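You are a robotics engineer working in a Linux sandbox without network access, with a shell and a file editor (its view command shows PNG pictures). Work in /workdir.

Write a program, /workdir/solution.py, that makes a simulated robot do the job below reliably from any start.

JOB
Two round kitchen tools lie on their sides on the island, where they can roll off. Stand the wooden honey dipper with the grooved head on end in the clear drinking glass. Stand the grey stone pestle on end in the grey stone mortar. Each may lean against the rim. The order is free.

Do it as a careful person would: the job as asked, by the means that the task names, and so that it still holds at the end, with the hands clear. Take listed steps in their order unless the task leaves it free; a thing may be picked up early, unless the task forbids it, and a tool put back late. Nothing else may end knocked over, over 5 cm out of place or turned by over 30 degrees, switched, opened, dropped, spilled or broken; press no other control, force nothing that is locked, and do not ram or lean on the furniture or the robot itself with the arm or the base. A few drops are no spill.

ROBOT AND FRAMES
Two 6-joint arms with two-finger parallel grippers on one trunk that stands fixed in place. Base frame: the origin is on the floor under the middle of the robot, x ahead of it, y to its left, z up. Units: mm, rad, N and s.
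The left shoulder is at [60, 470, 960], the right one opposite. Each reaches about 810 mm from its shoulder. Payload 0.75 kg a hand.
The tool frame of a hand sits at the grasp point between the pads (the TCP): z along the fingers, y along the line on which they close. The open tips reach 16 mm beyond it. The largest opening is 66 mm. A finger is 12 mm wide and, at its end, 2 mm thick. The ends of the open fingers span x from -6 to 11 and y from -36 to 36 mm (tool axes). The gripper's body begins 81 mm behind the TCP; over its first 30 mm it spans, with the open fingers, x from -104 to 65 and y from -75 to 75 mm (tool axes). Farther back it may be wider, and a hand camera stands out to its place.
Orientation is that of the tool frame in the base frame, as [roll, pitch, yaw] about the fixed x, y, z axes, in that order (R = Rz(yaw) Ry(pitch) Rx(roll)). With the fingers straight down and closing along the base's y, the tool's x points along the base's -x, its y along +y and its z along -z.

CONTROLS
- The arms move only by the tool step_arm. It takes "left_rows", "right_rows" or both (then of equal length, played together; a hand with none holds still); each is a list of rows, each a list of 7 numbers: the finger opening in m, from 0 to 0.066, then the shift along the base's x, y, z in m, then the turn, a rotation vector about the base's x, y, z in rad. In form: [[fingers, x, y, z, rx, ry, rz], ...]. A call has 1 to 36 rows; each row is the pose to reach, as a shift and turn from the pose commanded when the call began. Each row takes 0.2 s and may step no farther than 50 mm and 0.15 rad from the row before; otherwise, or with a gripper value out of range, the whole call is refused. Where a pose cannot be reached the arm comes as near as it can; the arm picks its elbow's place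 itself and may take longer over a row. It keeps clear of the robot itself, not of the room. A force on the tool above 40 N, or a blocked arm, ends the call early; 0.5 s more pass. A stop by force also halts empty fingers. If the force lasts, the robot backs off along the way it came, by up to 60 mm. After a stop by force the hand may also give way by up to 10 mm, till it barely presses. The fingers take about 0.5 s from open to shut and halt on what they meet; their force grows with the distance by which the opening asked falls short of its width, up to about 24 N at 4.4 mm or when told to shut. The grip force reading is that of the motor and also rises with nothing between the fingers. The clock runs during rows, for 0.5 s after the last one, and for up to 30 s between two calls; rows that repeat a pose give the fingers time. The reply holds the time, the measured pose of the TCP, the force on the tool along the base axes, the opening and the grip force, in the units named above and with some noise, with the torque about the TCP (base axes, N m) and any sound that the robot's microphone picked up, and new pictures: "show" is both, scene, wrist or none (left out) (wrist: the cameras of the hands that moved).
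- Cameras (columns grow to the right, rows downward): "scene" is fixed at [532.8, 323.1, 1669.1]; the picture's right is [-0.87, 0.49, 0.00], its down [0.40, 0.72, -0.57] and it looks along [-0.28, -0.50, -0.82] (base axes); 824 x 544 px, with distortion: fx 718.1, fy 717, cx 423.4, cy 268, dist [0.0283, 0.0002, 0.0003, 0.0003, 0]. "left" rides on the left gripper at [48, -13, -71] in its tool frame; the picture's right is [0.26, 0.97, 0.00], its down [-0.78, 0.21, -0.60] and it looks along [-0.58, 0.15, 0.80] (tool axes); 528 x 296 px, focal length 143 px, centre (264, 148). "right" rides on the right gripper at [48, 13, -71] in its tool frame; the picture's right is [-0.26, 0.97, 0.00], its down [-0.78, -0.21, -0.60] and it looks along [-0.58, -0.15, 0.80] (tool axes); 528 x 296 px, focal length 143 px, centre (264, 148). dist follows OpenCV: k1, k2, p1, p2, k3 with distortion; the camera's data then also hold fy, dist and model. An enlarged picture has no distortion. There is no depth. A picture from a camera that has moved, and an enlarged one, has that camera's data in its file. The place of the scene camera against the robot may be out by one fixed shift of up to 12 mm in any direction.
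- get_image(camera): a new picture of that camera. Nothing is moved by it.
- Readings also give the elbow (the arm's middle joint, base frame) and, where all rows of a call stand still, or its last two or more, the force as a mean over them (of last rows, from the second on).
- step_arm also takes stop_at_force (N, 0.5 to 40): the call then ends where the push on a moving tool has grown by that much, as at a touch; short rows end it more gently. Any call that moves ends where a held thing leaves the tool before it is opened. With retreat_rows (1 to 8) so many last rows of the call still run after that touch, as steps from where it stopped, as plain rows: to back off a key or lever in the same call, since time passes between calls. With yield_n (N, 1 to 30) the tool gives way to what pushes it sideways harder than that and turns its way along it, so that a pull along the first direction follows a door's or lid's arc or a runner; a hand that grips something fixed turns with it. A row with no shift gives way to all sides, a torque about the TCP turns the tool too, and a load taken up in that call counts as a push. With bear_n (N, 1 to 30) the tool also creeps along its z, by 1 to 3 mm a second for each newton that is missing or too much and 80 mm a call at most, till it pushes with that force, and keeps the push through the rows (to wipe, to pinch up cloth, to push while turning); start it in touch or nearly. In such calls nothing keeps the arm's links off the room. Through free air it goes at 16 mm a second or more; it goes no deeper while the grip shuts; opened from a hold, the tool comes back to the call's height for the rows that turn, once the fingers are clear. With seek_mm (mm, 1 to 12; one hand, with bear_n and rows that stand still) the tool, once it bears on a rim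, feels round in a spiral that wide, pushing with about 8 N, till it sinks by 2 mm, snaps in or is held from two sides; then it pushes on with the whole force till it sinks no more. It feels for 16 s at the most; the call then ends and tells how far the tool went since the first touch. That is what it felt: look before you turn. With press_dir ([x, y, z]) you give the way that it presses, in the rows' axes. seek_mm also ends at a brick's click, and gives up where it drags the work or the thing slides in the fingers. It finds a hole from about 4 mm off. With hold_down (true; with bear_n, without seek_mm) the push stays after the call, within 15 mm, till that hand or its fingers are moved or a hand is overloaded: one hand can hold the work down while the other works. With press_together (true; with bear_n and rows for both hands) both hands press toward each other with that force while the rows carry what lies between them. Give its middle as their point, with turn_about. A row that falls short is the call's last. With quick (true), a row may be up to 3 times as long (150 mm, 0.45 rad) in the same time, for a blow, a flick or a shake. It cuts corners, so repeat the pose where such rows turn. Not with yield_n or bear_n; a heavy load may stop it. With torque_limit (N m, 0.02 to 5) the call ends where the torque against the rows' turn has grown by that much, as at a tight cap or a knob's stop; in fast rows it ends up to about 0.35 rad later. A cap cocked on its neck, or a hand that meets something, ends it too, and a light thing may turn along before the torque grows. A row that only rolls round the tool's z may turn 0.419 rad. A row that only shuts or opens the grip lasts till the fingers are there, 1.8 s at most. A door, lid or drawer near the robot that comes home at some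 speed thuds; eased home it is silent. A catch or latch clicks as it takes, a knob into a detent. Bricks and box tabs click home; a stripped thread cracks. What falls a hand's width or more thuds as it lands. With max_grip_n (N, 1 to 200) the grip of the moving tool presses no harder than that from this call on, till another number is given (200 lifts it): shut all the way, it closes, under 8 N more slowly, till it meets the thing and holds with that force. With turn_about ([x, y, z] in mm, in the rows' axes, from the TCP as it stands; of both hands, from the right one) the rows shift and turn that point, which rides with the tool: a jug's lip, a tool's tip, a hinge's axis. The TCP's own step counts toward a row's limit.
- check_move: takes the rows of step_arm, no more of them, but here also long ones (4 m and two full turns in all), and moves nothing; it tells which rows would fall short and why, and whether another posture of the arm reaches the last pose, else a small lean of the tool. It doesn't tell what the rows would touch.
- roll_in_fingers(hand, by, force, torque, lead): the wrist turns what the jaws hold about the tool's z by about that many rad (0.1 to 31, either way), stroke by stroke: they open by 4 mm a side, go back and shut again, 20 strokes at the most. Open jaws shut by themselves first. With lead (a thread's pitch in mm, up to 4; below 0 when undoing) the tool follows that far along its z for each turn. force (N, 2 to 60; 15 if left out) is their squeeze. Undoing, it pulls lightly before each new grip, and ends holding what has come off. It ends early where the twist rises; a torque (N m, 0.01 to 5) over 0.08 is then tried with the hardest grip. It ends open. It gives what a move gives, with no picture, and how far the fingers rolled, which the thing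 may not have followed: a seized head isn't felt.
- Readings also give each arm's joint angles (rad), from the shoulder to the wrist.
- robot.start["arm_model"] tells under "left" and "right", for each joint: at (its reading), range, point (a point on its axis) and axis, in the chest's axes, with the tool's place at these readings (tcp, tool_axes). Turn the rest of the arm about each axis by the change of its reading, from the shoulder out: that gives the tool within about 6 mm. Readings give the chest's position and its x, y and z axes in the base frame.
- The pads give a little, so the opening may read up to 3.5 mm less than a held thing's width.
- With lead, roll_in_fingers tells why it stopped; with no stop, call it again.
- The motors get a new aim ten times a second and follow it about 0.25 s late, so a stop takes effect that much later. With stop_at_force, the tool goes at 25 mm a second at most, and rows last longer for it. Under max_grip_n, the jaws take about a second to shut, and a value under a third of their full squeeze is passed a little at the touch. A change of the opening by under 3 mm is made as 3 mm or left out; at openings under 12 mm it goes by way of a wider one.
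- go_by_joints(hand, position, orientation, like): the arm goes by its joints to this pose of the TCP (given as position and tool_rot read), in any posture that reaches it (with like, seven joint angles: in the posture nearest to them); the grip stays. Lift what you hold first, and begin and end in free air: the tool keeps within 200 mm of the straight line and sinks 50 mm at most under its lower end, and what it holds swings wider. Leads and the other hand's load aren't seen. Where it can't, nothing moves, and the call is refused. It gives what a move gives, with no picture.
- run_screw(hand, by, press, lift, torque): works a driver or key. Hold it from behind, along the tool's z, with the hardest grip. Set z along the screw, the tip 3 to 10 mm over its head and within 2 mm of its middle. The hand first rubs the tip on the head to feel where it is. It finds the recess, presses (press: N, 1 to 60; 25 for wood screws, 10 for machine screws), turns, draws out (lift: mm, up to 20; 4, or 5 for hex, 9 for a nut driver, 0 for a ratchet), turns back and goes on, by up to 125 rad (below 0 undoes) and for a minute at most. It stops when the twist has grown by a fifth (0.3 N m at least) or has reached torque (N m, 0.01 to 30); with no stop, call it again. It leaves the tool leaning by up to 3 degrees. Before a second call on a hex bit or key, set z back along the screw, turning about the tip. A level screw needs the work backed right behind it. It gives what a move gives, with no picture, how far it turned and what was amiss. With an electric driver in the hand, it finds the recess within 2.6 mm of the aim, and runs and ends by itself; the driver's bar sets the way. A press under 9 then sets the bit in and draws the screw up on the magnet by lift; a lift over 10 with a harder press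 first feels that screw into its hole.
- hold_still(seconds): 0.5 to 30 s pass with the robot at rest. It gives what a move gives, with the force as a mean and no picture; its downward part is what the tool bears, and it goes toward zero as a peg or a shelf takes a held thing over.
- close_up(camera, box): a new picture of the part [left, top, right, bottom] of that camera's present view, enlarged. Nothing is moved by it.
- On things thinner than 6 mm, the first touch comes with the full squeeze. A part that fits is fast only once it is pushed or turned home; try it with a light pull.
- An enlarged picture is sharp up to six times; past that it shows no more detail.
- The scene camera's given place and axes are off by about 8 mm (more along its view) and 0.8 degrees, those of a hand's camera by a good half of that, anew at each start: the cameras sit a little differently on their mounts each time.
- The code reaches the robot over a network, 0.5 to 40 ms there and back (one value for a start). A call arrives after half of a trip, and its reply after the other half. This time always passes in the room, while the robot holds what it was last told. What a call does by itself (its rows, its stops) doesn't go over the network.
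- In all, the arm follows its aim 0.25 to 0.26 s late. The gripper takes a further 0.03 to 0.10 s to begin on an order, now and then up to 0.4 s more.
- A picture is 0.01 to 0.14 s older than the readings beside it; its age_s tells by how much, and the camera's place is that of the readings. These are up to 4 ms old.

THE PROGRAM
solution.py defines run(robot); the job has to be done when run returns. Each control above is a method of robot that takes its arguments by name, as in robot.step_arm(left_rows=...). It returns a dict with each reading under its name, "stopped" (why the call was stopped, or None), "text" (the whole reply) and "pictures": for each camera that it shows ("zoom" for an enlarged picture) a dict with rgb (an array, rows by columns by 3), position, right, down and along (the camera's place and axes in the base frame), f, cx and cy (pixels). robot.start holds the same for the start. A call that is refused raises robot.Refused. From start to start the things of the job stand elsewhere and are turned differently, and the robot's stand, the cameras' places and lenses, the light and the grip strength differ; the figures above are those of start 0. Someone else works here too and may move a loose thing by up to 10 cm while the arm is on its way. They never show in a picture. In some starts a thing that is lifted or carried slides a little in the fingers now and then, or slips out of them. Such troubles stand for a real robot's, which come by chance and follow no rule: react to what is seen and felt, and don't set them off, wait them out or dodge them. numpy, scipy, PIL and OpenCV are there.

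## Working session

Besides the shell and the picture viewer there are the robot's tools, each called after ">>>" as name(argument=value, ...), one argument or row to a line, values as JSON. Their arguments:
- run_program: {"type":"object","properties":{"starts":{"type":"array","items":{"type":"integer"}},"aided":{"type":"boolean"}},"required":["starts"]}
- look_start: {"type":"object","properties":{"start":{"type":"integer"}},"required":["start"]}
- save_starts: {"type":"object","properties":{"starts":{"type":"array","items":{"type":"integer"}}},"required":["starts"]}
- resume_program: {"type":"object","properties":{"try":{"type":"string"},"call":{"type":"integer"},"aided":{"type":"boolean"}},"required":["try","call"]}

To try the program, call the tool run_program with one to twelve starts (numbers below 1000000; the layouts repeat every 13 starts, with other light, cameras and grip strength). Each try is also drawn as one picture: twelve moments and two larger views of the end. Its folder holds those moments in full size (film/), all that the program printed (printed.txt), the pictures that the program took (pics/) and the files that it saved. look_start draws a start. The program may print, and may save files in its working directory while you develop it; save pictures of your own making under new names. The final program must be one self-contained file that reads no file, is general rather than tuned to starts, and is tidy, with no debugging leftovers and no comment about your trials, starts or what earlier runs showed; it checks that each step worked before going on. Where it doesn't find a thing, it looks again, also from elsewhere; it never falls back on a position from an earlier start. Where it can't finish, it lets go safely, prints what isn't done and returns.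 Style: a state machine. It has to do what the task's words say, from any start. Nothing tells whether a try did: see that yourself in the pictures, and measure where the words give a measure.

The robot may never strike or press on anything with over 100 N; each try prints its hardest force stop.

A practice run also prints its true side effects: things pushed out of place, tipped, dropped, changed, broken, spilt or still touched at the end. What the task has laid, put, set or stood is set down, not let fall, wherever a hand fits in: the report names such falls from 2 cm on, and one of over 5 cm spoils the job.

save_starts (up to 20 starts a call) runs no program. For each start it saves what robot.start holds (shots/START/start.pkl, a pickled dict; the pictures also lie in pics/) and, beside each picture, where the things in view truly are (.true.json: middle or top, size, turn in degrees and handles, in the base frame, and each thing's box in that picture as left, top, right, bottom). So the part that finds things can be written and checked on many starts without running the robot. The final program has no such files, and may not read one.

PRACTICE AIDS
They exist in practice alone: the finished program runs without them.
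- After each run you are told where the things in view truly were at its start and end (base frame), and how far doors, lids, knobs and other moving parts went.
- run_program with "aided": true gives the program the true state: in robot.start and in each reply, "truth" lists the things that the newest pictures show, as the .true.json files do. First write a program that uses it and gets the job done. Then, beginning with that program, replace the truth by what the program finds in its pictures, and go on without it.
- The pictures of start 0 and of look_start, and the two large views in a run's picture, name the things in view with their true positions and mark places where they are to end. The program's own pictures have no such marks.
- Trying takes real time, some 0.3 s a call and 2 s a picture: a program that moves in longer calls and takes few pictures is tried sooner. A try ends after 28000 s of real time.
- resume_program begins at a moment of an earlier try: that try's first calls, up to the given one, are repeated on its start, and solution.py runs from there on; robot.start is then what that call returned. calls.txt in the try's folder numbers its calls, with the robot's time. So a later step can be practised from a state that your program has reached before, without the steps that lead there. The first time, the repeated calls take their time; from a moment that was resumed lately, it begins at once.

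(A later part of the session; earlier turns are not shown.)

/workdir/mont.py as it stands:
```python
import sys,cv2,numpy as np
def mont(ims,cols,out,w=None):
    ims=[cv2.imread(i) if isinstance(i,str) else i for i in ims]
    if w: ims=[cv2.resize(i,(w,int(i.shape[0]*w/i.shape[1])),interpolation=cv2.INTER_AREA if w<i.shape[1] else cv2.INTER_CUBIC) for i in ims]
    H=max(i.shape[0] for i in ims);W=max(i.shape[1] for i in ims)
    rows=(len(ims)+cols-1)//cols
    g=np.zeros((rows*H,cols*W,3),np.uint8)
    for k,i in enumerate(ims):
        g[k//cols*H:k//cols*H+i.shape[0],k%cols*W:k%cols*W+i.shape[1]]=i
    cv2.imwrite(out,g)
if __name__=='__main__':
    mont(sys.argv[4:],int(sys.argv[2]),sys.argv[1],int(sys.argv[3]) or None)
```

```bash
cd /workdir && cat src/p2_plan.py src/p3_robot.py
```

```text
# ---------------------------------------------------------------- reach and room

SHOULDER = {"left": vec(60, 470, 960), "right": vec(60, -470, 960)}
UPPER_ARM, FOREARM, HAND, ELBOW_OFFSET = 305.9, 300.0, 199.7, 0.1974
JOINT_LOW = np.array([-3.054, -1.815, 0.035, -3.054, 0.1, -3.054])
JOINT_HIGH = np.array([3.054, 1.221, 3.106, 3.054, 2.199, 3.054])
FLANGE = about(1, np.pi / 2)
FINGERS_DOWN = about(0, np.pi)
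HOVER, LOW, SKIM, OVER_RIM = 105.0, 35.0, 22.0, 42.0
CLUTTER_TOP = TABLE + 105.0


def forward(hand, q):
    """The tool's pose and the elbow's place at joint angles q."""
    swivel = about(2, q[..., 0])
    elbow = SHOULDER[hand] + (swivel @ about(1, q[..., 1] + ELBOW_OFFSET))[..., 2] * UPPER_ARM
    forearm = swivel @ about(1, q[..., 1] + q[..., 2] - np.pi / 2)
    rot = forearm @ about(0, q[..., 3]) @ about(1, q[..., 4]) @ about(0, q[..., 5]) @ FLANGE
    return Pose(elbow + forearm[..., 0] * FOREARM + rot[..., 2] * HAND, rot), elbow


def inverse(hand, pose):
    """The joint angles for a pose, and its slack to the arm's limits (below 0: out of reach)."""
    wrist = pose.at - pose.rot[..., 2] * HAND - SHOULDER[hand]
    span, rise = size(wrist), np.arctan2(wrist[..., 2], size(flat(wrist)))
    upper, lower = (np.arccos(np.clip((a * a + span * span - b * b) / (2 * a * span), -1, 1))
                    for a, b in ((UPPER_ARM, FOREARM), (FOREARM, UPPER_ARM)))
    forearm = about(2, bearing(wrist)) @ about(1, lower - rise)
    m = np.swapaxes(forearm, -1, -2) @ pose.rot @ FLANGE.T
    q = vec(bearing(wrist), np.pi / 2 - rise - upper - ELBOW_OFFSET, upper + lower + ELBOW_OFFSET,
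            np.arctan2(m[..., 1, 0], -m[..., 2, 0]), np.arccos(np.clip(m[..., 0, 0], -1, 1)),
            np.arctan2(m[..., 0, 1], m[..., 0, 2]))
    to_limits = 2 * np.minimum(q - JOINT_LOW, JOINT_HIGH - q).min(axis=-1)
    return q, np.minimum(to_limits, (UPPER_ARM + FOREARM - span) / 100)


def slack(hand, *poses):
    return np.min([inverse(hand, pose)[1] for pose in poses], axis=0)


def strain(hand, *poses):
    """A cost that grows as the poses near the arm's limits, and is endless beyond them."""
    spare = slack(hand, *poses)
    return np.where(spare > 0.05, 250 * (0.45 - spare).clip(0) ** 2, np.inf)


def hand_balls(gap):
    """Rows of x, y, z, radius that fill the hand, in tool axes."""
    finger = [(-1, 1, 14, 2), (8, 1, 14, 2), (-3, 4, 0, 5), (9, 4, 0, 5), (-8, 7, -18, 7),
              (13, 7, -18, 7), (-12, 12, -38, 11), (16, 12, -38, 11), (-16, 15, -58, 14), (16, 15, -58, 14)]
    fingers = [(x, side * (gap / 2 + y), z, r) for side in (-1, 1) for x, y, z, r in finger]
    rail = [(x, y, -96, 15) for x in (-16, 16) for y in np.linspace(-62, 62, 7)]
    cameras = [(57, -15, -81, 14), (57, 15, -81, 14), (38, 0, -88, 15)]
    cameras += [(x, y, z, 18) for x, z in ((-72, -122), (-101, -120), (-100, -137)) for y in (-8, 8)]
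    return np.array(fingers + rail + cameras + [(0, 0, z, 38) for z in (-135, -170, -200)], float)


def screened(points, eye, hand, pose, gap):
    """Which points the hand at this pose, or its forearm, hides from the eye."""
    balls = hand_balls(gap)
    elbow = forward(hand, inverse(hand, pose)[0])[1][..., None, :]
    centres = pose.to_base(balls[:, :3])
    forearm = elbow + np.linspace(0, 0.85, 6)[:, None] * (centres[..., -1:, :] - elbow)
    centres = np.concatenate([centres, forearm], axis=-2) - eye
    radii = np.concatenate([balls[:, 3] + 3, np.full(6, 42.0)])
    along = unit(points - eye) @ np.swapaxes(centres, -1, -2)
    aside = (centres ** 2).sum(axis=-1)[..., None, :] - along ** 2
    return ((aside < radii ** 2) & (along < size(points - eye)[..., None] + 5)).any(axis=-1)


@dataclass
class Room:
    """The island: upright posts (x, y, top, radius), a map of gaps to clutter, its near edge's x."""
    posts: np.ndarray
    clutter: np.ndarray
    edge: float

    def clearance(self, poses, balls, table_above=0.0):
        """The least gap of the balls to anything; those up to table_above in size may touch the top."""
        points, radii = poses.to_base(balls[:, :3]), balls[:, 3]
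        x, y, z = np.moveaxis(points, -1, 0)
        i, j = (np.clip((v - grid[0]) / MAP_STEP, 0, len(grid) - 1).astype(int)
                for v, grid in ((x, MAP_X), (y, MAP_Y)))
        sides = [(self.clutter[i, j], CLUTTER_TOP)]
        sides += [(np.hypot(x - px, y - py) - radius, top) for px, py, top, radius in self.posts]
        gaps = np.where(radii > table_above, z - TABLE, np.inf)
        for aside, top in sides:
            gaps = np.minimum(gaps, np.where((aside > 0) & (z > top), np.hypot(aside, z - top),
                                             np.maximum(aside, z - top)))
        return (gaps - radii).min(axis=-1)


# ---------------------------------------------------------------- planning

@dataclass
class Stand:
    """How a held rod is stood up: the hand's pose while the rod hangs over the pot."""
    merit: float
    over: Pose
    lean: float


@dataclass(frozen=True)
class Grip:
    """How a hand takes a lying rod.

    side: +1 with the head toward the tool's x, else -1. s: the distance from the head's tip.
    tilt: of the fingers toward the head; roll: about the rod; skew: about the vertical.
    draw: how far the hovering hand stays back toward its shoulder.
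    stands: whether the rod can be stood in its pot from this grip."""
    hand: str
    side: int
    s: float
    tilt: float
    gap: float = WIDEST
    roll: float = 0.0
    skew: float = 0.0
    draw: float = 0.0
    stands: bool = True

    def pose(self, rod, line):
        """The hand's pose round the rod, with the fingertips on the island."""
        yaw = bearing(-line.axis) + self.skew + (0.0 if self.side > 0 else np.pi)
        rot = about(2, yaw) @ FINGERS_DOWN @ about(0, self.roll) @ about(1, self.side * self.tilt)
        tips = vec(np.array([-5, 5])[:, None], np.array([-1, 1]) * (rod.radius(self.s) + 1), 16)
        lowest = (rot[..., 2, :] @ tips.reshape(4, 3).T).min(axis=-1)
        depth = (line.at(self.s)[2] + lowest - TABLE) / rot[..., 2, 2]
        return Pose(line.at(self.s) - apply(rot, PAD + vec(0, 0, depth)), rot)

    def early(self, rod):
        """How much higher than shut the open fingers meet the island."""
        return abs(self.roll) * (self.gap / 2 - rod.radius(self.s))

    def hover(self, pose):
        return pose.shifted(UP * HOVER + unit(flat(SHOULDER[self.hand] - pose.at))
                            * np.asarray(self.draw)[..., None])

    def rate(self, rod, line, room):
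        """The merit of this grip, or minus infinity where it can't be made."""
        pose = self.pose(rod, line)
        low, hover = pose.shifted(UP * LOW), self.hover(pose)
        way = [pose, low, Pose((low.at + hover.at) / 2, pose.rot)]
        free = np.min([room.clearance(p, hand_balls(self.gap), 8.0) for p in way], axis=0)
        tips = pose.to_base(vec(0, np.array([-0.5, 0.5]) * self.gap, 16))
        dangling = ((tips[..., 0] < room.edge + 10) & (tips[..., 2] < tips[..., ::-1, 2] + 3)).any(axis=-1)
        merit = (np.minimum(free, 24) - strain(self.hand, pose, low, hover) - 0.03 * self.draw - 20 * dangling
                 - (25 if rod.wooden else 15) * np.abs(self.roll) - 30 * np.abs(self.skew)
                 - 0.15 * (WIDEST - self.gap))
        return np.where(free > 1, merit, -np.inf)


def held_line(pose, line):
    """A rod in tool axes, once the fingers have shut on it and squared it."""
    own = pose.own(line)
    return Line(own.tip * [1, 0, 1], unit(own.axis * [1, 0, 1]))


def seated(rod, held, rot, rim):
    """The pose of a hand, turned by rot, whose rod has its head on the bottom and its handle on the rim.

    A rod that is held more upright than it rests is swung between the pads by the pot's wall. So it
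    is let go lying against the rim: a fall onto the rim would kick its head across the bottom."""
    pot, axis, hinge = rod.pot, apply(rot, held.axis), rot[..., 1]
    if len(rod.leans) > 1:
        steepest = unit(UP - hinge[..., 2:] * hinge)
        aside = np.cross(hinge, steepest)
        swing = np.arccos(np.minimum(np.minimum(np.cos(rod.leans[-1]), axis[..., 2:]) / steepest[..., 2:], 1))
        axis = np.cos(swing) * steepest + np.copysign(np.sin(swing), dot(axis, aside)) * aside
    upright = axis[..., 2:]
    depth = rod.resting_depth(upright)
    handle = (depth * np.sqrt(1 - upright ** 2) + rod.radius(85)) / upright
    play = 0.7 * (pot.bore - rod.head[1])
    head = rim - UP * depth + unit(flat(axis) + [1e-6, 0, 0]) * np.clip(pot.bore - handle, -play, play)
    return Pose(head + axis * (held.gripped_at - rod.head[0]) - apply(rot, held.at(held.gripped_at)), rot)


def plan_stand(hand, rod, held, rim, room, eye, near=None):
    """The best way to stand the held rod in the pot with that rim, or None.

    Where the hand is over the pot already, near is its pose."""
    veers = (0, -45, 45, 180) if len(rod.leans) > 1 else (0, -45, 45, -90, 90, 180)
    turn, veer, lean = np.array(list(product(np.radians(np.arange(-75, 76, 15)),
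                                             np.radians(veers), rod.leans))).T
    heading = bearing(rim - SHOULDER[hand]) + turn
    axis = np.cos(lean)[:, None] * UP + np.sin(lean)[:, None] * level(heading + veer)
    rot = frame(axis, level(heading)) @ frame(held.axis, UP).T
    leant = seated(rod, held, rot, rim)
    down = Pose(rim - UP * rod.resting_depth(axis[:, 2:]) - apply(rot, held.at(rod.head[0])), rot)
    over = down.shifted(UP * (rod.pot.height - rod.pot.floor + OVER_RIM))
    balls = hand_balls(2 * rod.radius(110) + 16)
    free = np.min([room.clearance(pose, balls) for pose in (down, leant)], axis=0)
    shown = 1 - screened(over.to_base(held.at(np.linspace(5, 85, 6))), eye, hand, over, 20).mean(axis=-1)
    merit = (np.minimum(free, 24) - strain(hand, over, leant, leant.shifted(withdrawal(leant))) + 14 * shown
             - 2 * np.abs(turn) - 5 * np.abs(np.sin(veer)) - 1.5 * np.abs(veer) - 60 * (lean - rod.leans[0]))
    if near is not None:
        merit -= 25 * size(turn_between(near.rot, rot))
    merit = np.where(free > 1, merit, -np.inf)
    k = merit.argmax()
    return Stand(merit[k], over[k], lean[k]) if np.isfinite(merit[k]) else None


def withdrawal(pose):
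    """The shift that takes the open fingers off a standing rod."""
    return UP * 15 - pose.rot[..., 2] * 65


def plan_grip(rod, line, rim, room, eye, like=None):
    """The best grip on the lying rod, or None.

    Awkward grips are tried only where no easy one is found. One from which the rod can't be stood
    in its pot comes last: it serves to lay the rod elsewhere. With like, the grip keeps that one's
    hand and side."""
    ways = list(product(SHOULDER, (1, -1))) if like is None else [(like.hand, like.side)]
    easy = rod.grips[:2], rod.gaps[:2], (-0.3, -0.15, 0.0, 0.17, 0.34, 0.5), 0.15, 0.12
    anywhere = rod.grips + (rod.head[0], rod.length / 2, rod.length - 14)
    awkward = anywhere, rod.gaps[1:], np.linspace(-0.75, 0.75, 11), 0.22, 0.28
    best, best_rank = None, (False, -np.inf)
    for places, gaps, tilts, roll_step, skew_step in (easy, awkward):
        roll, skew, draw = np.array(list(product(roll_step * np.array([0, -1, 1, -2, 2, -3, 3]),
                                                 (0, -skew_step, skew_step), (0, 35, 70)))).T
        for (hand, side), s, tilt in product(ways, places, tilts):
            plain, thicker = Grip(hand, side, s, tilt), 2 * max(rod.radius(s) - rod.radius(120), 0)
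            choices = [replace(plain, gap=min(gap + thicker, WIDEST), roll=roll, skew=skew, draw=draw)
                       for gap in gaps]
            merits = np.array([choice.rate(rod, line, room) for choice in choices])
            if not np.isfinite(merits.max()):
                continue
            held = held_line(plain.pose(rod, line), line)
            stand = plan_stand(hand, rod, held, rim, room, eye) if s in rod.grips else None
            if stand is None:
                rank = False, merits.max() + 6 * side - 0.3 * abs(s - rod.length / 2) - 10 * abs(tilt)
            else:
                overhang = abs(s - rod.grips[0]) * (0.25 if rod.wooden else 1.2)
                rank = True, merits.max() + stand.merit + 6 * side - overhang - 4 * abs(tilt - 0.25)
            if rank > best_rank:
                g, k = np.unravel_index(merits.argmax(), merits.shape)
                best = replace(choices[g], roll=roll[k], skew=skew[k], draw=draw[k], stands=rank[0])
                best_rank = rank
        if best_rank[0]:
            break
    return best


def plan_lift(hand, rod, pose, held, room):
    """Where to skim a gripped rod to, clear of the island's edge and of all else, and where to lift it to."""
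    steps = range(-160, 161, 20)
    dx, dy, draw = np.array(list(product(steps, steps, (0, 35, 70)))).T
    aside, rots = vec(dx, dy, 0), np.broadcast_to(pose.rot, (len(draw), 3, 3))
    low = Pose(pose.at + aside + UP * SKIM, rots)
    top = low.shifted(UP * (HOVER - SKIM) + unit(flat(SHOULDER[hand] - low.at)) * draw[:, None])
    way = [low.shifted(-aside * share) for share in (0.8, 0.6, 0.4, 0.2, 0.0)]
    way += [Pose((low.at + top.at) / 2, rots), top]
    beneath = [Pose(flat(p.at) + UP * pose.at[2], rots) for p in way]
    rod_free = np.array([room.clearance(p, rod.balls(held), np.inf) for p in beneath])
    hand_free = np.array([room.clearance(p, hand_balls(30), np.inf) for p in way])
    inside = np.min([rod.middle(p.carrying(held))[:, 0] for p in (low, top)], axis=0) - room.edge
    k = np.argmax(0.4 * np.minimum(rod_free[-3:].min(axis=0), 70) + 0.6 * np.minimum(inside, 140)
                  - (20 - np.minimum(rod_free, hand_free)).clip(0).sum(axis=0) - 0.2 * (inside - 140).clip(0)
                  + 400 * np.minimum(slack(hand, low, top), 0.15) - 0.1 * (size(aside) + draw))
    return low[k], top[k]


def plan_lookout(place, room):
    """The hand, and its pose, from which to look at a place on the island; None if out of reach."""
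    spin, lean, back = np.array(list(product(np.radians(np.arange(0, 360, 45)),
                                             (0.0, 0.2, 0.4, 0.6, 0.8), (130, 170, 210)))).T
    best, best_merit = None, -np.inf
    for hand, shoulder in SHOULDER.items():
        rot = about(2, bearing(place - shoulder)) @ about(1, -lean) @ about(2, spin) @ FINGERS_DOWN
        poses = Pose(place - apply(rot, vec(15, 0, back)), rot)
        free = room.clearance(poses, hand_balls(WIDEST))
        merit = np.where(free > 25, -strain(hand, poses) - 20 * lean - 0.1 * abs(back - 170), -np.inf)
        if merit.max() > best_merit:
            best, best_merit = (hand, poses[merit.argmax()]), merit.max()
    return best


def plan_swing(hand, start, end, room, load=None):
    """A long way between two poses, arched over what stands about; a load stays over the island."""
    t = np.linspace(0, 1, 401)[:, None]
    arch = np.sqrt(np.sin(np.pi * t).clip(0))
    q = (1 - t) * inverse(hand, start)[0] + t * inverse(hand, end)[0]
    ways = [(900 * lift, forward(hand, q - arch * [0, lift, 0, 0, 0, 0])[0])
            for lift in (0.0, 0.06, 0.12, 0.2, 0.3, 0.45)]
    balls, rots = hand_balls(WIDEST), ways[0][1].rot
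    if load is not None:
        balls, centre = np.vstack([hand_balls(30), load]), load[:, :3].mean(axis=0)
        straight = (1 - t) * start.to_base(centre) + t * end.to_base(centre) - apply(rots, centre)
        ways += [(2 * lift + inward, Pose(straight + arch * [inward, 0, lift], rots))
                 for lift, inward in product((0, 30, 60, 100), (0, 30))]

    def cost(way):
        effort, poses = way[0], way[1][::10]
        joints, spare = inverse(hand, poses)
        effort += np.sum((40 - room.clearance(poses, balls)).clip(0) ** 2 + (30 - 100 * spare).clip(0) ** 2)
        if load is not None:
            drooped = Pose(poses.at, np.broadcast_to(np.eye(3), poses.rot.shape))
            head = np.array([[0, 0, -size(load[0, :3]), load[0, 3]]])
            effort += np.sum((20 - room.clearance(drooped, head, np.inf)).clip(0) ** 2)
            inside = (poses.at + apply(poses.rot, centre))[:, 0] - room.edge
            effort += 0.05 * np.sum((110 - inside).clip(0) ** 2)
        cramped = spare.min() < min(spare[0], spare[-1], 0.05) - 0.01
        jumps = abs(np.diff(joints, axis=0)).max() > 0.5
        return effort + 1e6 * (cramped or jumps)

    return min(ways, key=cost)[1]


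# ---------------------------------------------------------------- the robot

DEAD_BAND = np.array([0.005, 0.034, 0.008, 0.0, 0.0, 0.0])


class Setback(Exception):
    """A step did not work; the message says how."""


class Arm:
    """One arm with its fingers and its camera."""

    def __init__(self, robot, hand):
        self.robot, self.hand, self.readings = robot, hand, robot.start
        self.gap, self.sides = self.opening, np.zeros(6)
        self.mount = fit_mount(View(robot.start["pictures"][hand]), self.pose, self.gap)
        self.parked = Pose(vec(280, 450 * np.sign(SHOULDER[hand][1]), 1170), about(2, np.pi) @ FINGERS_DOWN)

    @property
    def pose(self):
        return Pose(np.array(self.readings[self.hand + "_position"], float),
                    Rotation.from_euler("xyz", self.readings[self.hand + "_tool_rot"]).as_matrix())

    @property
    def opening(self):
        return float(self.readings[self.hand + "_opening"])

    def look(self, shift=0.0):
        """A new picture; shift is how far the hand is known to be from where it is read."""
        picture = self.robot.get_image(camera=self.hand)["pictures"][self.hand]
        return View(picture, self.pose.rot @ self.mount + shift)

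    def past_friction(self, poses):
        """The poses to ask for: a joint that turns back has to be taken across its dead band."""
        last = inverse(self.hand, self.pose)[0]
        begun, extra, asked = self.sides.copy(), np.zeros(6), []
        for pose in poses:
            q = inverse(self.hand, pose)[0]
            moved = abs(q - last) > 0.003
            self.sides, last = np.where(moved, np.sign(q - last), self.sides), np.where(moved, q, last)
            extra += np.clip((self.sides - begun) * DEAD_BAND / 2 - extra, -0.02, 0.02)
            plain, past = forward(self.hand, q)[0], forward(self.hand, q + extra)[0]
            asked.append(Pose(pose.at + past.at - plain.at, past.rot @ plain.rot.T @ pose.rot))
        return asked

    def follow(self, poses):
        self.play(self.past_friction(poses + poses[-1:]))

    def play(self, poses):
        """Asks for the poses, a row each."""
        origin, rows = self.pose, []
        for k, pose in enumerate(poses):
            turn = turn_between(origin.rot, pose.rot)
            rows.append([float(v) for v in (self.gap / 1000, *(pose.at - origin.at) / 1000, *turn)])
            if len(rows) == 36 or size(turn) > 2.8 or k == len(poses) - 1:
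                self.readings = self.robot.step_arm(**{self.hand + "_rows": rows})
                if self.readings["stopped"]:
                    self.sides = np.zeros(6)
                    raise Setback(self.readings["stopped"])
                origin, rows = pose, []

    def move(self, goal, step=15.0):
        """Goes along a straight line."""
        start = self.pose
        shift, turn = goal.at - start.at, turn_between(start.rot, goal.rot)
        count = int(max(size(shift) / step, size(turn) / 0.08)) + 1
        self.follow([Pose(start.at + shift * t, turned(turn * t) @ start.rot)
                     for t in np.arange(1, count + 1) / count])

    def descend(self, goal, step):
        """Goes along a straight line that has to be free."""
        self.move(goal, step)
        if self.pose.at[2] > goal.at[2] + 17:
            raise Setback("something holds the hand up")

    def bring(self, point, target, step=15.0):
        """Shifts a point (tool axes) across and down to a target, making up for the soft joints."""
        for _ in range(3):
            short = np.minimum(target - self.pose.to_base(point), [np.inf, np.inf, 0.0])
            if size(short * [1, 1, 0.5]) < 3:
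                break
            self.descend(self.pose.shifted(short), step)

    def swing(self, goal, room, load=None):
        """Goes a longer way; load is the balls of what it carries, in tool axes."""
        way = plan_swing(self.hand, self.pose, goal, room, load)
        turns = size(turn_between(way.rot[:-1], way.rot[1:]))
        progress = np.cumsum(np.maximum(size(np.diff(way.at, axis=0)) / 32, turns / 0.115))
        count = int(progress[-1] * (1.55 if load is None else 1.9)) + 3
        t = np.arange(1, count + 1) / count
        eased = (t - np.sin(2 * np.pi * t) / (4 * np.pi)) * progress[-1]
        self.follow([way[k + 1] for k in np.searchsorted(progress, eased - 1e-9)])

    def fingers(self, gap, rows=1):
        self.gap = float(np.clip(gap, 0, WIDEST))
        self.play([self.pose] * (rows + 1))

    def sink(self, lowest):
        """Sinks in short steps to a height, or till the hand stays put. Returns its lag at the end."""
        lags, patience = [0.0], 3
        while patience and sum(lags) < 32 and self.pose.at[2] > lowest + 1.5:
            before = self.pose
            step = min(5.0, before.at[2] - lowest)
            self.move(before.shifted(-UP * step), step=3.0)
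            lags.append(step - (before.at[2] - self.pose.at[2]))
            patience = 1 if lags[-1] < 0.72 * step else patience - 1
        return sum(lags[-2:])

    def touch_down(self, lowest):
        """Sinks till the hand rests on something, and takes the push off again."""
        lag = self.sink(lowest)
        if lag > 3:
            self.play([self.pose.shifted(UP * lag)])

    def ease_up(self, by):
        """Raises a resting hand a little, feeling its way across the joints' dead band."""
        rest = self.pose
        for step in [7.0] + [2.5] * 9:
            self.play([self.pose.shifted(UP * step)])
            if self.pose.at[2] > rest.at[2] + by:
                break
        self.sides = np.sign(inverse(self.hand, rest.shifted(UP * 5))[0] - inverse(self.hand, rest)[0])

    def rise(self, height):
        """Goes up to a height, drawing back toward the shoulder as far as the reach needs."""
        pose = self.pose
        if pose.at[2] < height - 10:
            back = unit(flat(SHOULDER[self.hand] - pose.at))
            goals = [pose.shifted(UP * (height - pose.at[2]) + back * draw) for draw in (0, 30, 60, 90)]
            self.move(max(goals, key=lambda goal: min(slack(self.hand, goal), 0.05)))

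    def park(self, room):
        if size(self.parked.at - self.pose.at) > 40:
            self.rise(TABLE + 125)
            self.gap = WIDEST
            self.swing(self.parked, room)


class Scene:
    """The fixed camera; bias is how far it has been found to sit off its given place."""

    def __init__(self, robot):
        self.robot, self.bias = robot, np.zeros(3)

    @property
    def fixed(self):
        return View(self.robot.start["pictures"]["scene"], self.bias)

    def look(self):
        return View(self.robot.get_image(camera="scene")["pictures"]["scene"], self.bias)

    def zoom(self, point, radius=110.0):
        view = self.fixed
        half = radius * view.scale(point)
        middle = np.clip(view.project(point), half, view.extent - half)
        box = [int(v) for v in (*(middle - half), *(middle + half))]
        return View(self.robot.close_up(camera="scene", box=box)["pictures"]["zoom"], self.bias)
```

```bash
cd /workdir && cat src/p4_job.py; ps aux | grep t38 | head; cat /tmp/t38.out
```

```text
# ---------------------------------------------------------------- the job

TRIES, MOST_FUMBLES = 12, 40
LOOKOUTS = [vec(x, y, TABLE) for y in (0, -200, 200, -400, 400) for x in (370, 510)]


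def first_sure(fits):
    """The first of the (thing, support) pairs that is sure, else the best that is seen."""
    best = None, SEEN
    for fit in fits:
        if fit[1] > SURE:
            return fit
        best = max(best, fit, key=lambda pair: pair[1])
    return best


class Job:
    """The state machine: each state is a method that returns the next one."""

    def __init__(self, robot):
        self.robot, self.scene = robot, Scene(robot)
        self.arms = {hand: Arm(robot, hand) for hand in SHOULDER}
        self.overview, self.edge = self.scene.fixed, 0.0
        self.clutter = np.full((len(MAP_X), len(MAP_Y)), 500.0)
        self.rims, self.lying, self.standing, self.glimpsed = {}, {}, {}, {}
        self.searched, self.taken, self.released = set(), set(), set()
        self.tries, self.trouble = Counter(), {}
        self.rod = self.grip = self.arm = self.spot = self.lifted = self.stand = None
        self.held = self.hanging = self.mismatch = None
        self.fumbles, self.felt = 0, 0.0

    def run(self):
        state = self.survey
        while state is not None and self.fumbles < MOST_FUMBLES:
            try:
                state = state()
            except (Setback, self.robot.Refused) as setback:
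                print(f"{state.__name__}: {setback}")
                self.trouble[self.rod] = str(setback)
                self.fumbles += 1
                state = self.recover
        self.report()

    def report(self):
        for rod in RODS:
            if rod in self.standing:
                print(f"The {rod.name} stands in the {rod.pot.name}.")
            else:
                print(f"NOT DONE: the {rod.name} is not seen standing in the {rod.pot.name}"
                      f" ({self.trouble.get(rod, 'not reached')}).")

    def room(self, without=None):
        posts = [(*rim, pot.radius) for pot, rim in self.rims.items()]
        for rod, line in {**self.lying, **self.standing}.items():
            if rod is not without:
                posts += [(x, y, z + r, r) for x, y, z, r in rod.balls(line)]
        return Room(np.array(posts), self.clutter, self.edge)

    def holding(self):
        return self.held is not None and self.arm.opening > self.rod.radius(120) * 0.8

    def correct_bias(self, by):
        """Shifts the scene camera, and with it all that was found in its pictures."""
        self.scene.bias, self.edge = self.scene.bias + by, self.edge + by[0]
        self.rims = {pot: rim + by for pot, rim in self.rims.items()}
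        for lines in (self.lying, self.standing):
            lines.update({rod: line.shifted(by) for rod, line in lines.items()})

    # ------------------------------------------------------------ finding things

    def find_pot(self, pot, view, closer, hidden=None):
        """The middle of the pot's rim, or None; closer(point) gives the picture to measure in."""
        def guesses():
            if pot in self.rims:
                yield self.rims[pot]
            yield from guess_pots(view, pot)

        needed, spread = SEEN if hidden is None else PARTLY_SEEN, pot.radius / 5.5
        fits = (fit_pot(closer(guess), pot, guess, spread, hidden) for guess in guesses() if view.shows(guess))
        return next((rim for rim, support in fits if support > needed), None)

    def find_lying(self, rod, view, closer, hidden):
        def fits():
            for guess in guess_rods(view, rod):
                near = closer(rod.middle(guess))
                turned_round = lying(rod, *rod.middle(guess)[:2], bearing(guess.axis))
                line, support = max((fit_lying(near, rod, line, (10.0, 0.12, 1.0, 0.01), hidden)
                                     for line in (guess, turned_round)), key=lambda fit: fit[1])
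                if all(size(flat(rod.middle(line) - rim)) > pot.bore for pot, rim in self.rims.items()):
                    yield line, support

        return first_sure(fits())

    def find_rod(self, rod, view):
        """Notes where the scene camera shows the rod: standing in its pot, or lying."""
        for places in (self.standing, self.lying, self.glimpsed):
            places.pop(rod, None)
        rim = self.rims.get(rod.pot)
        upright, support = None, 0.0
        if rod in self.taken and rim is not None:
            upright, support = fit_standing(self.scene.zoom(rim), rod, rim)
            support += 0.12 if rod in self.released else -0.2
        if support < 0.95:
            mortar = self.rims.get(MORTAR)
            line, rival = self.find_lying(rod, view, self.scene.zoom,
                                          None if mortar is None else behind_wall(view.eye, mortar, MORTAR))
            if rival > support:
                if line is not None:
                    (self.lying if rival > SURE else self.glimpsed)[rod] = line
                return
        self.standing[rod] = upright

    def look_for(self, things, arm):
        """Notes those of the things that this hand's camera shows clearly."""
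        view = arm.look()
        covered = behind_fingers(view, arm.pose, arm.opening)
        for thing in things:
            if isinstance(thing, Pot):
                rim = self.find_pot(thing, view, lambda _: view, covered)
                if rim is not None:
                    self.rims[thing] = rim
            else:
                line, support = self.find_lying(thing, view, lambda _: view, covered)
                if support > SURE:
                    self.lying[thing] = line
                    self.searched.add(thing)

    def missing(self):
        return ([pot for pot in (MORTAR, GLASS) if pot not in self.rims]
                + [rod for rod in RODS if rod not in self.lying and rod not in self.standing])

    def sight(self, spread, allowed):
        """Looks at the lying rod from the hand. Returns whether it lies where it was thought to."""
        rod, arm, view = self.rod, self.arm, self.arm.look()
        thought = self.lying[rod]
        line, support = fit_lying(view, rod, thought, (spread, 0.12, 4.0, 0.04),
                                  behind_fingers(view, arm.pose, arm.opening))
        if support < (SURE if self.tries[rod] <= TRIES // 2 else SEEN):
            raise Setback(f"the {rod.name} is not under the hand")
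        shift = flat(line.at(self.grip.s) - thought.at(self.grip.s))
        if size(shift) > allowed or line.axis @ thought.axis < np.cos(0.25):
            if rod not in self.searched:
                self.mismatch = rod, thought, shift
                return False
        elif rod not in self.searched:
            self.correct_bias(shift)
        self.lying[rod] = line
        return True

    def look_at_hold(self, needed=LIKELY):
        """Measures, with the hand's own camera, how the rod sits in the fingers."""
        rod, arm = self.rod, self.arm
        if not self.holding():
            raise Setback(f"the {rod.name} has left the fingers")
        held, support = fit_held(arm.look(), rod, arm.pose, arm.opening + 2, self.held)
        if support > needed:
            self.held = held

    def look_at_hanging(self):
        """Measures the held rod and its pot's rim in one scene picture. Returns the rod's place."""
        rod, arm, pot = self.rod, self.arm, self.rod.pot
        view, pose = self.scene.zoom(self.rims[pot] + UP * 40, 135.0), arm.pose

        def covered(points):
            return screened(points, view.eye, arm.hand, pose, arm.opening)

        rim, support = fit_pot(view, pot, self.rims[pot], 5.0, covered)
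        if support < SEEN:
            rim = self.find_pot(pot, self.scene.look(), self.scene.zoom, covered)
        if rim is not None:
            self.rims[pot] = rim
        walled = behind_wall(view.eye, self.rims[pot], pot)
        hidden = covered if pot.clear else lambda points: covered(points) | walled(points)
        self.hanging, support = fit_hanging(view, rod, pose, self.held, hidden)
        if support < SEEN or size(np.cross(PAD - self.hanging.tip, self.hanging.axis)) > 36:
            raise Setback(f"the {rod.name} is not seen in the fingers")
        return pose.carrying(self.hanging)

    def grip_for(self, rod, like=None):
        return plan_grip(rod, self.lying[rod], self.rims[rod.pot], self.room(rod), self.scene.fixed.eye, like)

    def bring_over(self, held, near=None):
        """Takes the held rod to hang over its pot. Returns whether there is room and reach for that."""
        rod, room = self.rod, self.room(self.rod)
        self.stand = plan_stand(self.arm.hand, rod, held, self.rims[rod.pot], room, self.scene.fixed.eye, near)
        if self.stand is not None:
            self.arm.swing(self.stand.over, room, rod.balls(held))
        return self.stand is not None

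    # ------------------------------------------------------------ states

    def survey(self):
        """With both arms aside, finds the pots and the rods in the scene picture."""
        for arm in self.arms.values():
            arm.park(self.room())
        view = self.overview = self.scene.look()
        for pot in (MORTAR, GLASS):
            rim = self.find_pot(pot, view, self.scene.zoom)
            self.rims.pop(pot, None)
            if rim is not None:
                self.rims[pot] = rim
        for rod in RODS:
            self.find_rod(rod, view)
        self.searched.clear()
        self.clutter, self.edge = clutter_gaps(view, self.room().posts), island_edge(view)
        if self.mismatch is not None:
            (rod, thought, shift), self.mismatch = self.mismatch, None
            if rod in self.lying and size(self.lying[rod].tip - thought.tip) < 6 and size(shift) < 70:
                self.correct_bias(shift)
        return self.search if self.missing() else self.choose

    def search(self):
        """Looks from the hands for what the scene camera doesn't show clearly."""
        places = [rod.middle(line) for rod, line in self.glimpsed.items()]
        if MORTAR in self.rims:
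            rim, eye = self.rims[MORTAR], self.scene.fixed.eye
            places.append(rim + (rim - eye) * MORTAR.height / (eye[2] - rim[2]))
        for place in places + LOOKOUTS:
            wanted = [thing for thing in self.missing() if self.tries[thing] < TRIES]
            lookout = plan_lookout(place, self.room()) if wanted else None
            if lookout is not None:
                arm = self.arms[lookout[0]]
                arm.swing(lookout[1], self.room())
                self.look_for(wanted, arm)
                arm.park(self.room())
        for thing in self.missing():
            self.tries[thing] += TRIES // 3
            self.trouble[thing] = "not found"
            if thing in self.glimpsed:
                self.lying[thing] = self.glimpsed[thing]
                self.searched.add(thing)
        self.clutter = clutter_gaps(self.overview, self.room().posts)
        return self.choose

    def choose(self):
        """Picks a rod that still lies, and a grip for it."""
        for rod in RODS:
            if rod in self.lying and rod.pot in self.rims and self.tries[rod] < TRIES:
                grip = self.grip_for(rod)
                if grip is not None:
                    self.rod, self.grip, self.arm = rod, grip, self.arms[grip.hand]
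                    self.tries[rod] += 1
                    return self.approach
                self.trouble[rod] = "no room or reach to take it"
        if any(self.tries[thing] < TRIES for thing in self.missing()):
            return self.survey
        return None

    def approach(self):
        """Hovers over the rod and makes sure that it is still there."""
        rod, arm, grip = self.rod, self.arm, self.grip
        arm.gap = grip.gap
        arm.swing(grip.hover(grip.pose(rod, self.lying[rod])), self.room())
        if not self.sight(18.0, 20.0):
            return self.survey
        grip = self.grip_for(rod, like=grip)
        if grip is None:
            return self.survey
        self.grip, arm.gap = grip, grip.gap
        return self.aim

    def aim(self):
        """Comes down close over the rod and looks once more."""
        self.arm.move(self.grip.pose(self.rod, self.lying[self.rod]).shifted(UP * LOW))
        return self.straddle if self.sight(8.0, 22.0) else self.survey

    def straddle(self):
        """Feels for the island's top with the open fingers, till the handle lies midway between them."""
        rod, arm, grip = self.rod, self.arm, self.grip
        arm.gap = grip.gap
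        for _ in range(3):
            line = self.lying[rod]
            pose = grip.pose(rod, line).shifted(UP * grip.early(rod))
            arm.move(pose.shifted(UP * 22))
            arm.bring(PAD, pose.to_base(PAD) + UP * 10)
            arm.touch_down(pose.at[2] - 18)
            self.felt = arm.pose.at[2] - pose.at[2]
            view = arm.look(UP * -self.felt)
            seen, support = fit_lying(view, rod, line, (4.0, 0.05, 1.0, 0.02),
                                      behind_fingers(view, arm.pose, arm.opening))
            arm.ease_up(1.8)
            across = unit(np.cross(UP, line.axis))
            off = (seen.at(grip.s) - line.at(grip.s)) @ across if support > SURE else 0.0
            if abs(off + (pose.at - arm.pose.at) @ across) < (4.0 if rod.wooden else 9.0):
                break
            self.lying[rod] = line.shifted(across * off)
        if self.felt > 17:
            raise Setback("the fingers don't get down to the island")
        return self.grasp

    def grasp(self):
        """Narrows the fingers just over the island's top, and shuts them on the handle."""
        rod, arm, grip, line = self.rod, self.arm, self.grip, self.lying[self.rod]
        level_shut, width = grip.pose(rod, line).at[2], 2 * rod.radius(grip.s)
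        arm.sink(level_shut + self.felt + grip.early(rod) + 1.5)
        arm.fingers(width + 7)
        if arm.opening > width + 11 and grip.gap > width + 12:
            arm.fingers(grip.gap)
            self.grip = replace(grip, gap=width + 12)
            return self.aim
        lowest = level_shut + self.felt + (-0.8 if rod.wooden else 3.0)
        arm.sink(lowest)
        if arm.pose.at[2] > lowest + 5:
            raise Setback(f"a finger rests on the {rod.name}")
        arm.fingers(0, rows=3)
        if not 0.5 * width < arm.opening < width + 7:
            raise Setback(f"the fingers missed the handle of the {rod.name}")
        self.held, self.fumbles = held_line(Pose(arm.pose.at - UP * self.felt, arm.pose.rot), line), 0
        self.taken.add(rod)
        self.released.discard(rod)
        return self.draw_out

    def draw_out(self):
        """Skims the rod over the island to where it has room, and wouldn't roll off if it fell."""
        arm = self.arm
        self.spot, self.lifted = plan_lift(arm.hand, self.rod, arm.pose, self.held, self.room(self.rod))
        arm.move(arm.pose.shifted(UP * 12), step=8.0)
        arm.move(self.spot, step=12.0)
        return self.lift if self.grip.stands else self.lay_down

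    def lift(self):
        """Lifts the rod and looks how it sits in the fingers."""
        self.arm.move(self.lifted, step=12.0)
        self.look_at_hold(SEEN)
        return self.carry

    def carry(self):
        """Turns the rod head down over its pot, if that can be done from this grip."""
        return self.line_up if self.bring_over(self.held) else self.lay_down

    def line_up(self):
        """Brings the head over the pot's middle, at the lean with which the rod is to go in."""
        rod, arm = self.rod, self.arm
        for _ in range(4):
            self.look_at_hold()
            line = self.look_at_hanging()
            aside = size(flat(line.at(rod.head[0]) - self.rims[rod.pot]))
            if aside < 20 and abs(line.lean - self.stand.lean) < 0.1:
                return self.lower
            if not self.bring_over(self.hanging, near=arm.pose):
                break
        raise Setback(f"the {rod.name} doesn't come to hang over the {rod.pot.name}")

    def lower(self):
        """Lowers the head through the rim and makes sure that it is inside."""
        rod, arm, pot = self.rod, self.arm, self.rod.pot
        head, above = self.hanging.at(rod.head[0]), self.rims[pot] + UP * rod.head[0]
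        arm.bring(head, above + UP * 22)
        for depth in (12.0, pot.height - pot.floor - 30):
            arm.descend(arm.pose.shifted(above - UP * depth - arm.pose.to_base(head)), step=8.0)
        self.look_at_hold()
        line = self.look_at_hanging()
        if size(flat(line.at(rod.head[0]) - self.rims[pot])) > pot.bore - 5 or line.axis[2] < 0.8:
            raise Setback(f"the {rod.name} didn't go into the {pot.name}")
        return self.sound

    def sound(self):
        """Touches the pot's bottom: its height tells how far along the camera's view the rod truly is."""
        rod, arm = self.rod, self.arm
        head = self.hanging.at(rod.head[0])
        bottom = self.rims[rod.pot][2] - rod.resting_depth(arm.pose.carrying(self.hanging).axis[2])
        arm.touch_down(arm.pose.at[2] - arm.pose.to_base(head)[2] + bottom - 24)
        ray = arm.pose.to_base(head) - self.scene.fixed.eye
        lower = arm.pose.to_base(head)[2] - bottom
        if lower > 26:
            raise Setback(f"the {rod.name} doesn't get down into the {rod.pot.name}")
        self.hanging = self.hanging.shifted(-ray * lower / ray[2] @ arm.pose.rot)
        arm.move(arm.pose.shifted(UP * 14), step=5.0)
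        return self.set_down

    def set_down(self):
        """Moves the handle up to the rim and sets the head on the bottom, clear of the wall's slope."""
        rod, arm, rim = self.rod, self.arm, self.rims[self.rod.pot]
        goal = seated(rod, self.hanging, arm.pose.rot, rim)
        arm.bring(PAD, goal.to_base(PAD) + UP * 14, step=5.0)
        for _ in range(4):
            arm.touch_down(goal.at[2] - 8)
            if arm.pose.at[2] < goal.at[2] + 4:
                break
            arm.move(arm.pose.shifted(unit(flat(rim - goal.to_base(PAD))) * 2))
        return self.release

    def release(self):
        """Eases the fingers open and draws them off the rod."""
        arm, width = self.arm, self.arm.opening
        self.standing[self.rod] = arm.pose.carrying(self.hanging)
        self.lying.pop(self.rod)
        self.released.add(self.rod)
        self.held = None
        arm.fingers(width + 5, rows=2)
        arm.fingers(width + 18)
        arm.move(arm.pose.shifted(withdrawal(arm.pose)), step=10.0)
        arm.rise(TABLE + 200)
        return self.survey

    def recover(self):
        """After a setback: a rod that is still held is tried again or laid back; empty fingers open."""
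        if self.holding() and self.fumbles < 6:
            return self.back_off
        self.held = None
        if self.arm is not None and self.arm.gap < self.grip.gap:
            self.arm.ease_up(2.0)
            self.arm.fingers(self.grip.gap)
        return self.survey

    def back_off(self):
        """Takes the held rod up, clear of the rims."""
        lowest = self.arm.pose.carrying(self.held).tip[2]
        self.arm.rise(self.arm.pose.at[2] + TABLE + self.rod.pot.height + 30 - lowest)
        return self.carry if self.fumbles < 3 else self.lay_down

    def lay_down(self):
        """Lays the rod on the spot that it was drawn out to."""
        rod, arm = self.rod, self.arm
        if size(arm.pose.at - self.spot.at) > 30:
            arm.swing(self.lifted, self.room(rod), rod.balls(self.held))
            arm.move(self.spot, step=8.0)
        arm.touch_down(self.spot.at[2] - SKIM - 10)
        self.lying[rod], self.held = arm.pose.carrying(self.held), None
        arm.ease_up(1.0)
        arm.fingers(self.grip.gap)
        return self.survey


def run(robot):
    Job(robot).run()
agent    10955  0.0  0.0   4320  2648 ?        S    01:57   0:00 grep t38
242
```

```bash
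cd /workdir && ls runs/029_start131/ runs/029_start131/pics | head -80; cat runs/029_start131/printed.txt; sed -n 1,200p runs/029_start131/calls.txt | cut -c1-200 | sed -n 30,100p
```

```text
runs/029_start131/:
calls.txt
film
film.png
pics
printed.txt
solution.py

runs/029_start131/pics:
000_left.json
000_left.png
000_right.json
000_right.png
000_scene.json
000_scene.png
004_scene.json
004_scene.png
005_zoom.json
005_zoom.png
006_zoom.json
006_zoom.png
007_zoom.json
007_zoom.png
008_zoom.json
008_zoom.png
012_right.json
012_right.png
014_right.json
014_right.png
021_right.json
021_right.png
033_right.json
033_right.png
037_right.json
037_right.png
038_zoom.json
038_zoom.png
045_right.json
045_right.png
046_zoom.json
046_zoom.png
063_scene.json
063_scene.png
064_zoom.json
064_zoom.png
065_zoom.json
065_zoom.png
066_zoom.json
066_zoom.png
067_zoom.json
067_zoom.png
068_zoom.json
068_zoom.png
072_right.json
072_right.png
074_right.json
074_right.png
081_right.json
081_right.png
090_right.json
090_right.png
094_right.json
094_right.png
095_zoom.json
095_zoom.png
097_right.json
097_right.png
098_zoom.json
098_zoom.png
103_right.json
103_right.png
104_zoom.json
104_zoom.png
131_scene.json
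131_scene.png
132_zoom.json
132_zoom.png
133_zoom.json
133_zoom.png
134_zoom.json
lower: stopped in row 3 (right hand): the force on the tool passed its limit at 40 N (the readings are from after the stop); the commanded pose is now the measured one
back_off: stopped in row 3 (right hand): the force on the tool passed its limit at 40 N (the readings are from after the stop); the commanded pose is now the measured one
line_up: the pestle doesn't come to hang over the mortar
The pestle stands in the mortar.
The honey dipper stands in the glass.
30 53.1 s get_image
31 53.8 s close_up
32 56.0 s step_arm
33 57.0 s step_arm
34 58.6 s step_arm
35 61.8 s step_arm
36 61.8 s get_image
37 62.2 s close_up
38 70.8 s step_arm
39 74.0 s step_arm
40 75.2 s step_arm
41 76.3 s step_arm
42 77.5 s step_arm
43 78.2 s step_arm
44 79.0 s step_arm
45 79.7 s step_arm
46 80.5 s step_arm
47 81.6 s step_arm
48 83.8 s step_arm
49 88.1 s step_arm
50 88.2 s get_image
51 88.2 s close_up
52 88.4 s close_up
53 88.5 s close_up
54 91.0 s close_up
55 93.6 s close_up
56 98.8 s step_arm
57 98.9 s get_image
58 100.7 s step_arm
59 100.8 s get_image
60 102.1 s step_arm
61 103.1 s step_arm
62 104.2 s step_arm
63 105.4 s step_arm
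64 106.1 s step_arm
65 106.2 s get_image
66 107.2 s step_arm
67 107.9 s step_arm
68 108.7 s step_arm
69 109.8 s step_arm
70 111.4 s step_arm
71 112.5 s step_arm
72 115.1 s step_arm
73 115.1 s get_image
74 123.1 s step_arm
75 125.7 s step_arm
76 125.7 s get_image
77 126.0 s close_up
78 129.3 s step_arm
79 129.3 s get_image
80 129.6 s close_up
81 131.6 s step_arm
82 133.4 s step_arm
83 134.7 s step_arm
84 134.8 s get_image
85 135.1 s close_up
86 137.1 s step_arm
87 138.3 s step_arm
88 139.4 s step_arm
89 140.6 s step_arm
90 141.7 s step_arm
91 142.9 s step_arm
92 144.1 s step_arm
93 144.8 s step_arm
94 146.2 s step_arm
95 148.1 s step_arm
96 149.3 s step_arm
97 150.4 s step_arm
98 151.6 s step_arm
99 152.7 s step_arm
100 153.9 s step_arm
```

```bash
cd /workdir && python mont.py /tmp/m.png 2 600 runs/029_start131/pics/037_right.png runs/029_start131/pics/038_zoom.png runs/029_start131/pics/045_right.png runs/029_start131/pics/046_zoom.png; sed -n 22,40p runs/029_start131/calls.txt; cat dev/trace.py; cat dev/tr.sh
```

```text
22 34.6 s step_arm
23 35.5 s step_arm
24 37.1 s step_arm
25 38.2 s step_arm
26 41.0 s step_arm
27 41.0 s get_image
28 49.6 s step_arm
29 53.1 s step_arm
30 53.1 s get_image
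31 53.8 s close_up
32 56.0 s step_arm
33 57.0 s step_arm
34 58.6 s step_arm
35 61.8 s step_arm
36 61.8 s get_image
37 62.2 s close_up
38 70.8 s step_arm
39 74.0 s step_arm
40 75.2 s step_arm


# ======== dev tracing (not part of the final program)
import pickle as _pk, time as _tm, traceback as _tb
_LOG=[]; _TR={}; _J=[None]; _N=[0]
def _say(*a):
    t=' '.join(str(np.round(x,2).tolist()) if isinstance(x,(np.ndarray,np.floating,float)) else str(x) for x in a)
    open('trace.txt','a').write(t+'\n')
class _Spy:
    def __init__(s,r):
        s._r=r; s.start=r.start; s.Refused=r.Refused
        if len(r.start.get('pictures') or {})<3:
            s.start=dict(r.hold_still(seconds=0.5)); s.start['pictures']={c:r.get_image(camera=c)['pictures'][c] for c in('scene','left','right')}
    def __getattr__(s,n):
        def f(**kw):
            r=getattr(s._r,n)(**kw); _N[0]+=1
            for t in r.get('truth') or []:
                if 'centre' in t: _TR[t['name']]=t
            _LOG.append((n,kw,{k:v for k,v in r.items() if k not in('pictures','text')}))
            if n=='step_arm':
                h='left' if 'left_rows' in kw else 'right'; rows=kw[h+'_rows']
                _say('   ',_N[0],'t',r['time_s'],h[0],len(rows),'rows',np.round(np.array(rows[-1][:4])*1000,0),'->',r[h+'_position'],'F',r[h+'_force'],'op',r[h+'_opening'],(r['stopped'] or '')[-45:],'SHORT '+r['text'][:300].replace('\n',' ') if 'short' in r['text'] else '',*[k for k in kw if 'rows' not in k])
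            elif r.get('pictures'): _say('   ',_N[0],n,kw)
            return r
        return f
_K=[0]
def _draw(view,pts,name,sup):
    im=np.ascontiguousarray(view.rgb.astype(np.uint8)[:,:,::-1])
    for u in view.project(pts).reshape(-1,2):
        if np.abs(u).max()<5000: cv2.circle(im,tuple(u.round().astype(int).tolist()),1 if im.shape[1]<600 else 2,(0,0,255),-1)
    t=f'{_K[0]} c{_N[0]} {name} {sup:.2f}'; k=im.shape[1]/700; cv2.putText(im,t,(4,int(26*k)),0,k,(0,0,0),5); cv2.putText(im,t,(4,int(26*k)),0,k,(0,255,255),2)
    cv2.imwrite(f'fit{_K[0]:03d}_{name}.jpg',im); _K[0]+=1
def _wrapfit(name):
    f=globals()[name]
    def g(view,thing,*a,**k):
        r,sup=f(view,thing,*a,**k)
        if isinstance(thing,Pot):
            _draw(view,r+thing.radius*level(np.arange(0,6.3,.12)),name[4:],sup); t=_TR.get('tumbler' if thing.clear else 'mortar')
            _say('  fit',_K[0]-1,name,thing.name,r.round(),'sup',sup,'err',(r-t['centre'])[:2].round() if t else '')
        else:
            line=a[0].carrying(r) if name in('fit_held','fit_hanging') else r; t=_TR.get(thing.name)
            _draw(view,rod_outline(thing,Line(line.tip[None],line.axis[None]),view.eye)[0],name[4:],sup)
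            x=('s %.0f z0 %.0f tilt %.0f'%((PAD-r.tip)@r.axis,r.at((PAD-r.tip)@r.axis)[2],np.degrees(np.arcsin(-r.axis[2])))) if name in('fit_held','fit_hanging') else ''
            if name=='fit_lying' and a[1][0]==4.0: _say('  lateral',(r.at(_J[0].grip.s)-a[0].at(_J[0].grip.s))@unit(np.cross(UP,a[0].axis)),'hand',(_J[0].grip.pose(thing,a[0]).at-_J[0].arm.pose.at)@unit(np.cross(UP,a[0].axis)),'sup',sup)
            if name=='fit_hanging': _say('  hangoff',(a[0].carrying(r).at((PAD-a[1].tip)@a[1].axis)-a[0].carrying(a[1]).at((PAD-a[1].tip)@a[1].axis)).round(),size(np.cross(PAD-r.tip,r.axis)).round())
            _say('  fit',_K[0]-1,name,thing.name,thing.middle(line).round(),'yaw %.0f lean %.0f'%(np.degrees(bearing(-line.axis)),np.degrees(np.arccos(line.axis[2]))),x,'sup',sup,'err',(thing.middle(line)-t['centre']).round() if t else '')
        return r,sup
    globals()[name]=g
for _n in('fit_pot','fit_lying','fit_held','fit_hanging','fit_standing'): _wrapfit(_n)
def _wrapstate(name):
    f=getattr(Job,name)
    def g(self):
        _say('STATE',name,self.rod and self.rod.name,self.grip if name=='approach' else '','bias',self.scene.bias.round())
        try:
            h=self.hanging; r=f(self)
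            if name=='sound': _say('  sounded',(self.arm.pose.rot@(self.hanging.tip-h.tip)).round())
            if name=='straddle': _say('  felt',self.felt)
            return r
        except Exception as e: _say('  !!',repr(e)); raise
    g.__name__=name; setattr(Job,name,g)
for _n in[n for n in 'survey search choose approach aim straddle sound grasp draw_out lift set_down carry line_up lower release recover lay_down back_off'.split() if hasattr(Job,n)]: _wrapstate(_n)
_dsc=Arm.descend
def _descend(self,goal,step):
    try: _dsc(self,goal,step)
    finally: _say('  resid',(self.pose.at-goal.at).round())
Arm.descend=_descend
_rel=Job.release
def _true(j,tag):
    r=j.robot.close_up(camera='scene',box=[100,100,800,544]); T={t['name']:t for t in r.get('truth') or []}
    p,m=T.get(j.rod.name),T.get('mortar') or _TR.get('mortar')
    if not p or j.rod.wooden: return
    th=np.radians(abs(p['tilt']-90)); ax=UP*np.cos(th)-level(np.radians(p['yaw']))*np.sin(th); h=np.array(p['centre'])-ax*55.5-vec(*m['centre'][:2],924); d=unit(flat(ax))
    _say('  TRUE',tag,'off %.0f side %.0f z %.1f lean %.0f'%(h@d,np.cross(d,h)[2],h[2],np.degrees(th)))
def _release(self):
    if not self.rod.wooden: _true(self,'before')
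    r=_rel(self)
    if not self.rod.wooden: _true(self,'after')
    return r
_release.__name__='release'; Job.release=_release
def run(robot):
    try:
        j=_J[0]=Job(_Spy(robot)); j.run()
        print({r.name[:3]:int(np.degrees(np.arccos(l.axis[2]))) for r,l in j.standing.items()},'cpu %.0f'%_tm.process_time())
    except Exception: _say(_tb.format_exc()); print(_tb.format_exc()[-500:])
    finally: _pk.dump(_LOG,open('log.pkl','wb'))
#!/bin/bash
# condensed trace
sed -e '/get_image/d;/close_up/d' -e 's/np.float64//g;s/\.0\([],]\)/\1/g;s/ rows / /;s/honey dipper/dip/;s/  */ /g;s/, /,/g' /workdir/runs/$1/trace.txt | awk '/STATE survey/{sv=1} /STATE choose/{sv=0} !(sv && /fit_(pot|lying)/ && (/sup 0\.[0-6]/ || /fit_pot/))' | cut -c1-${2:-140}
```

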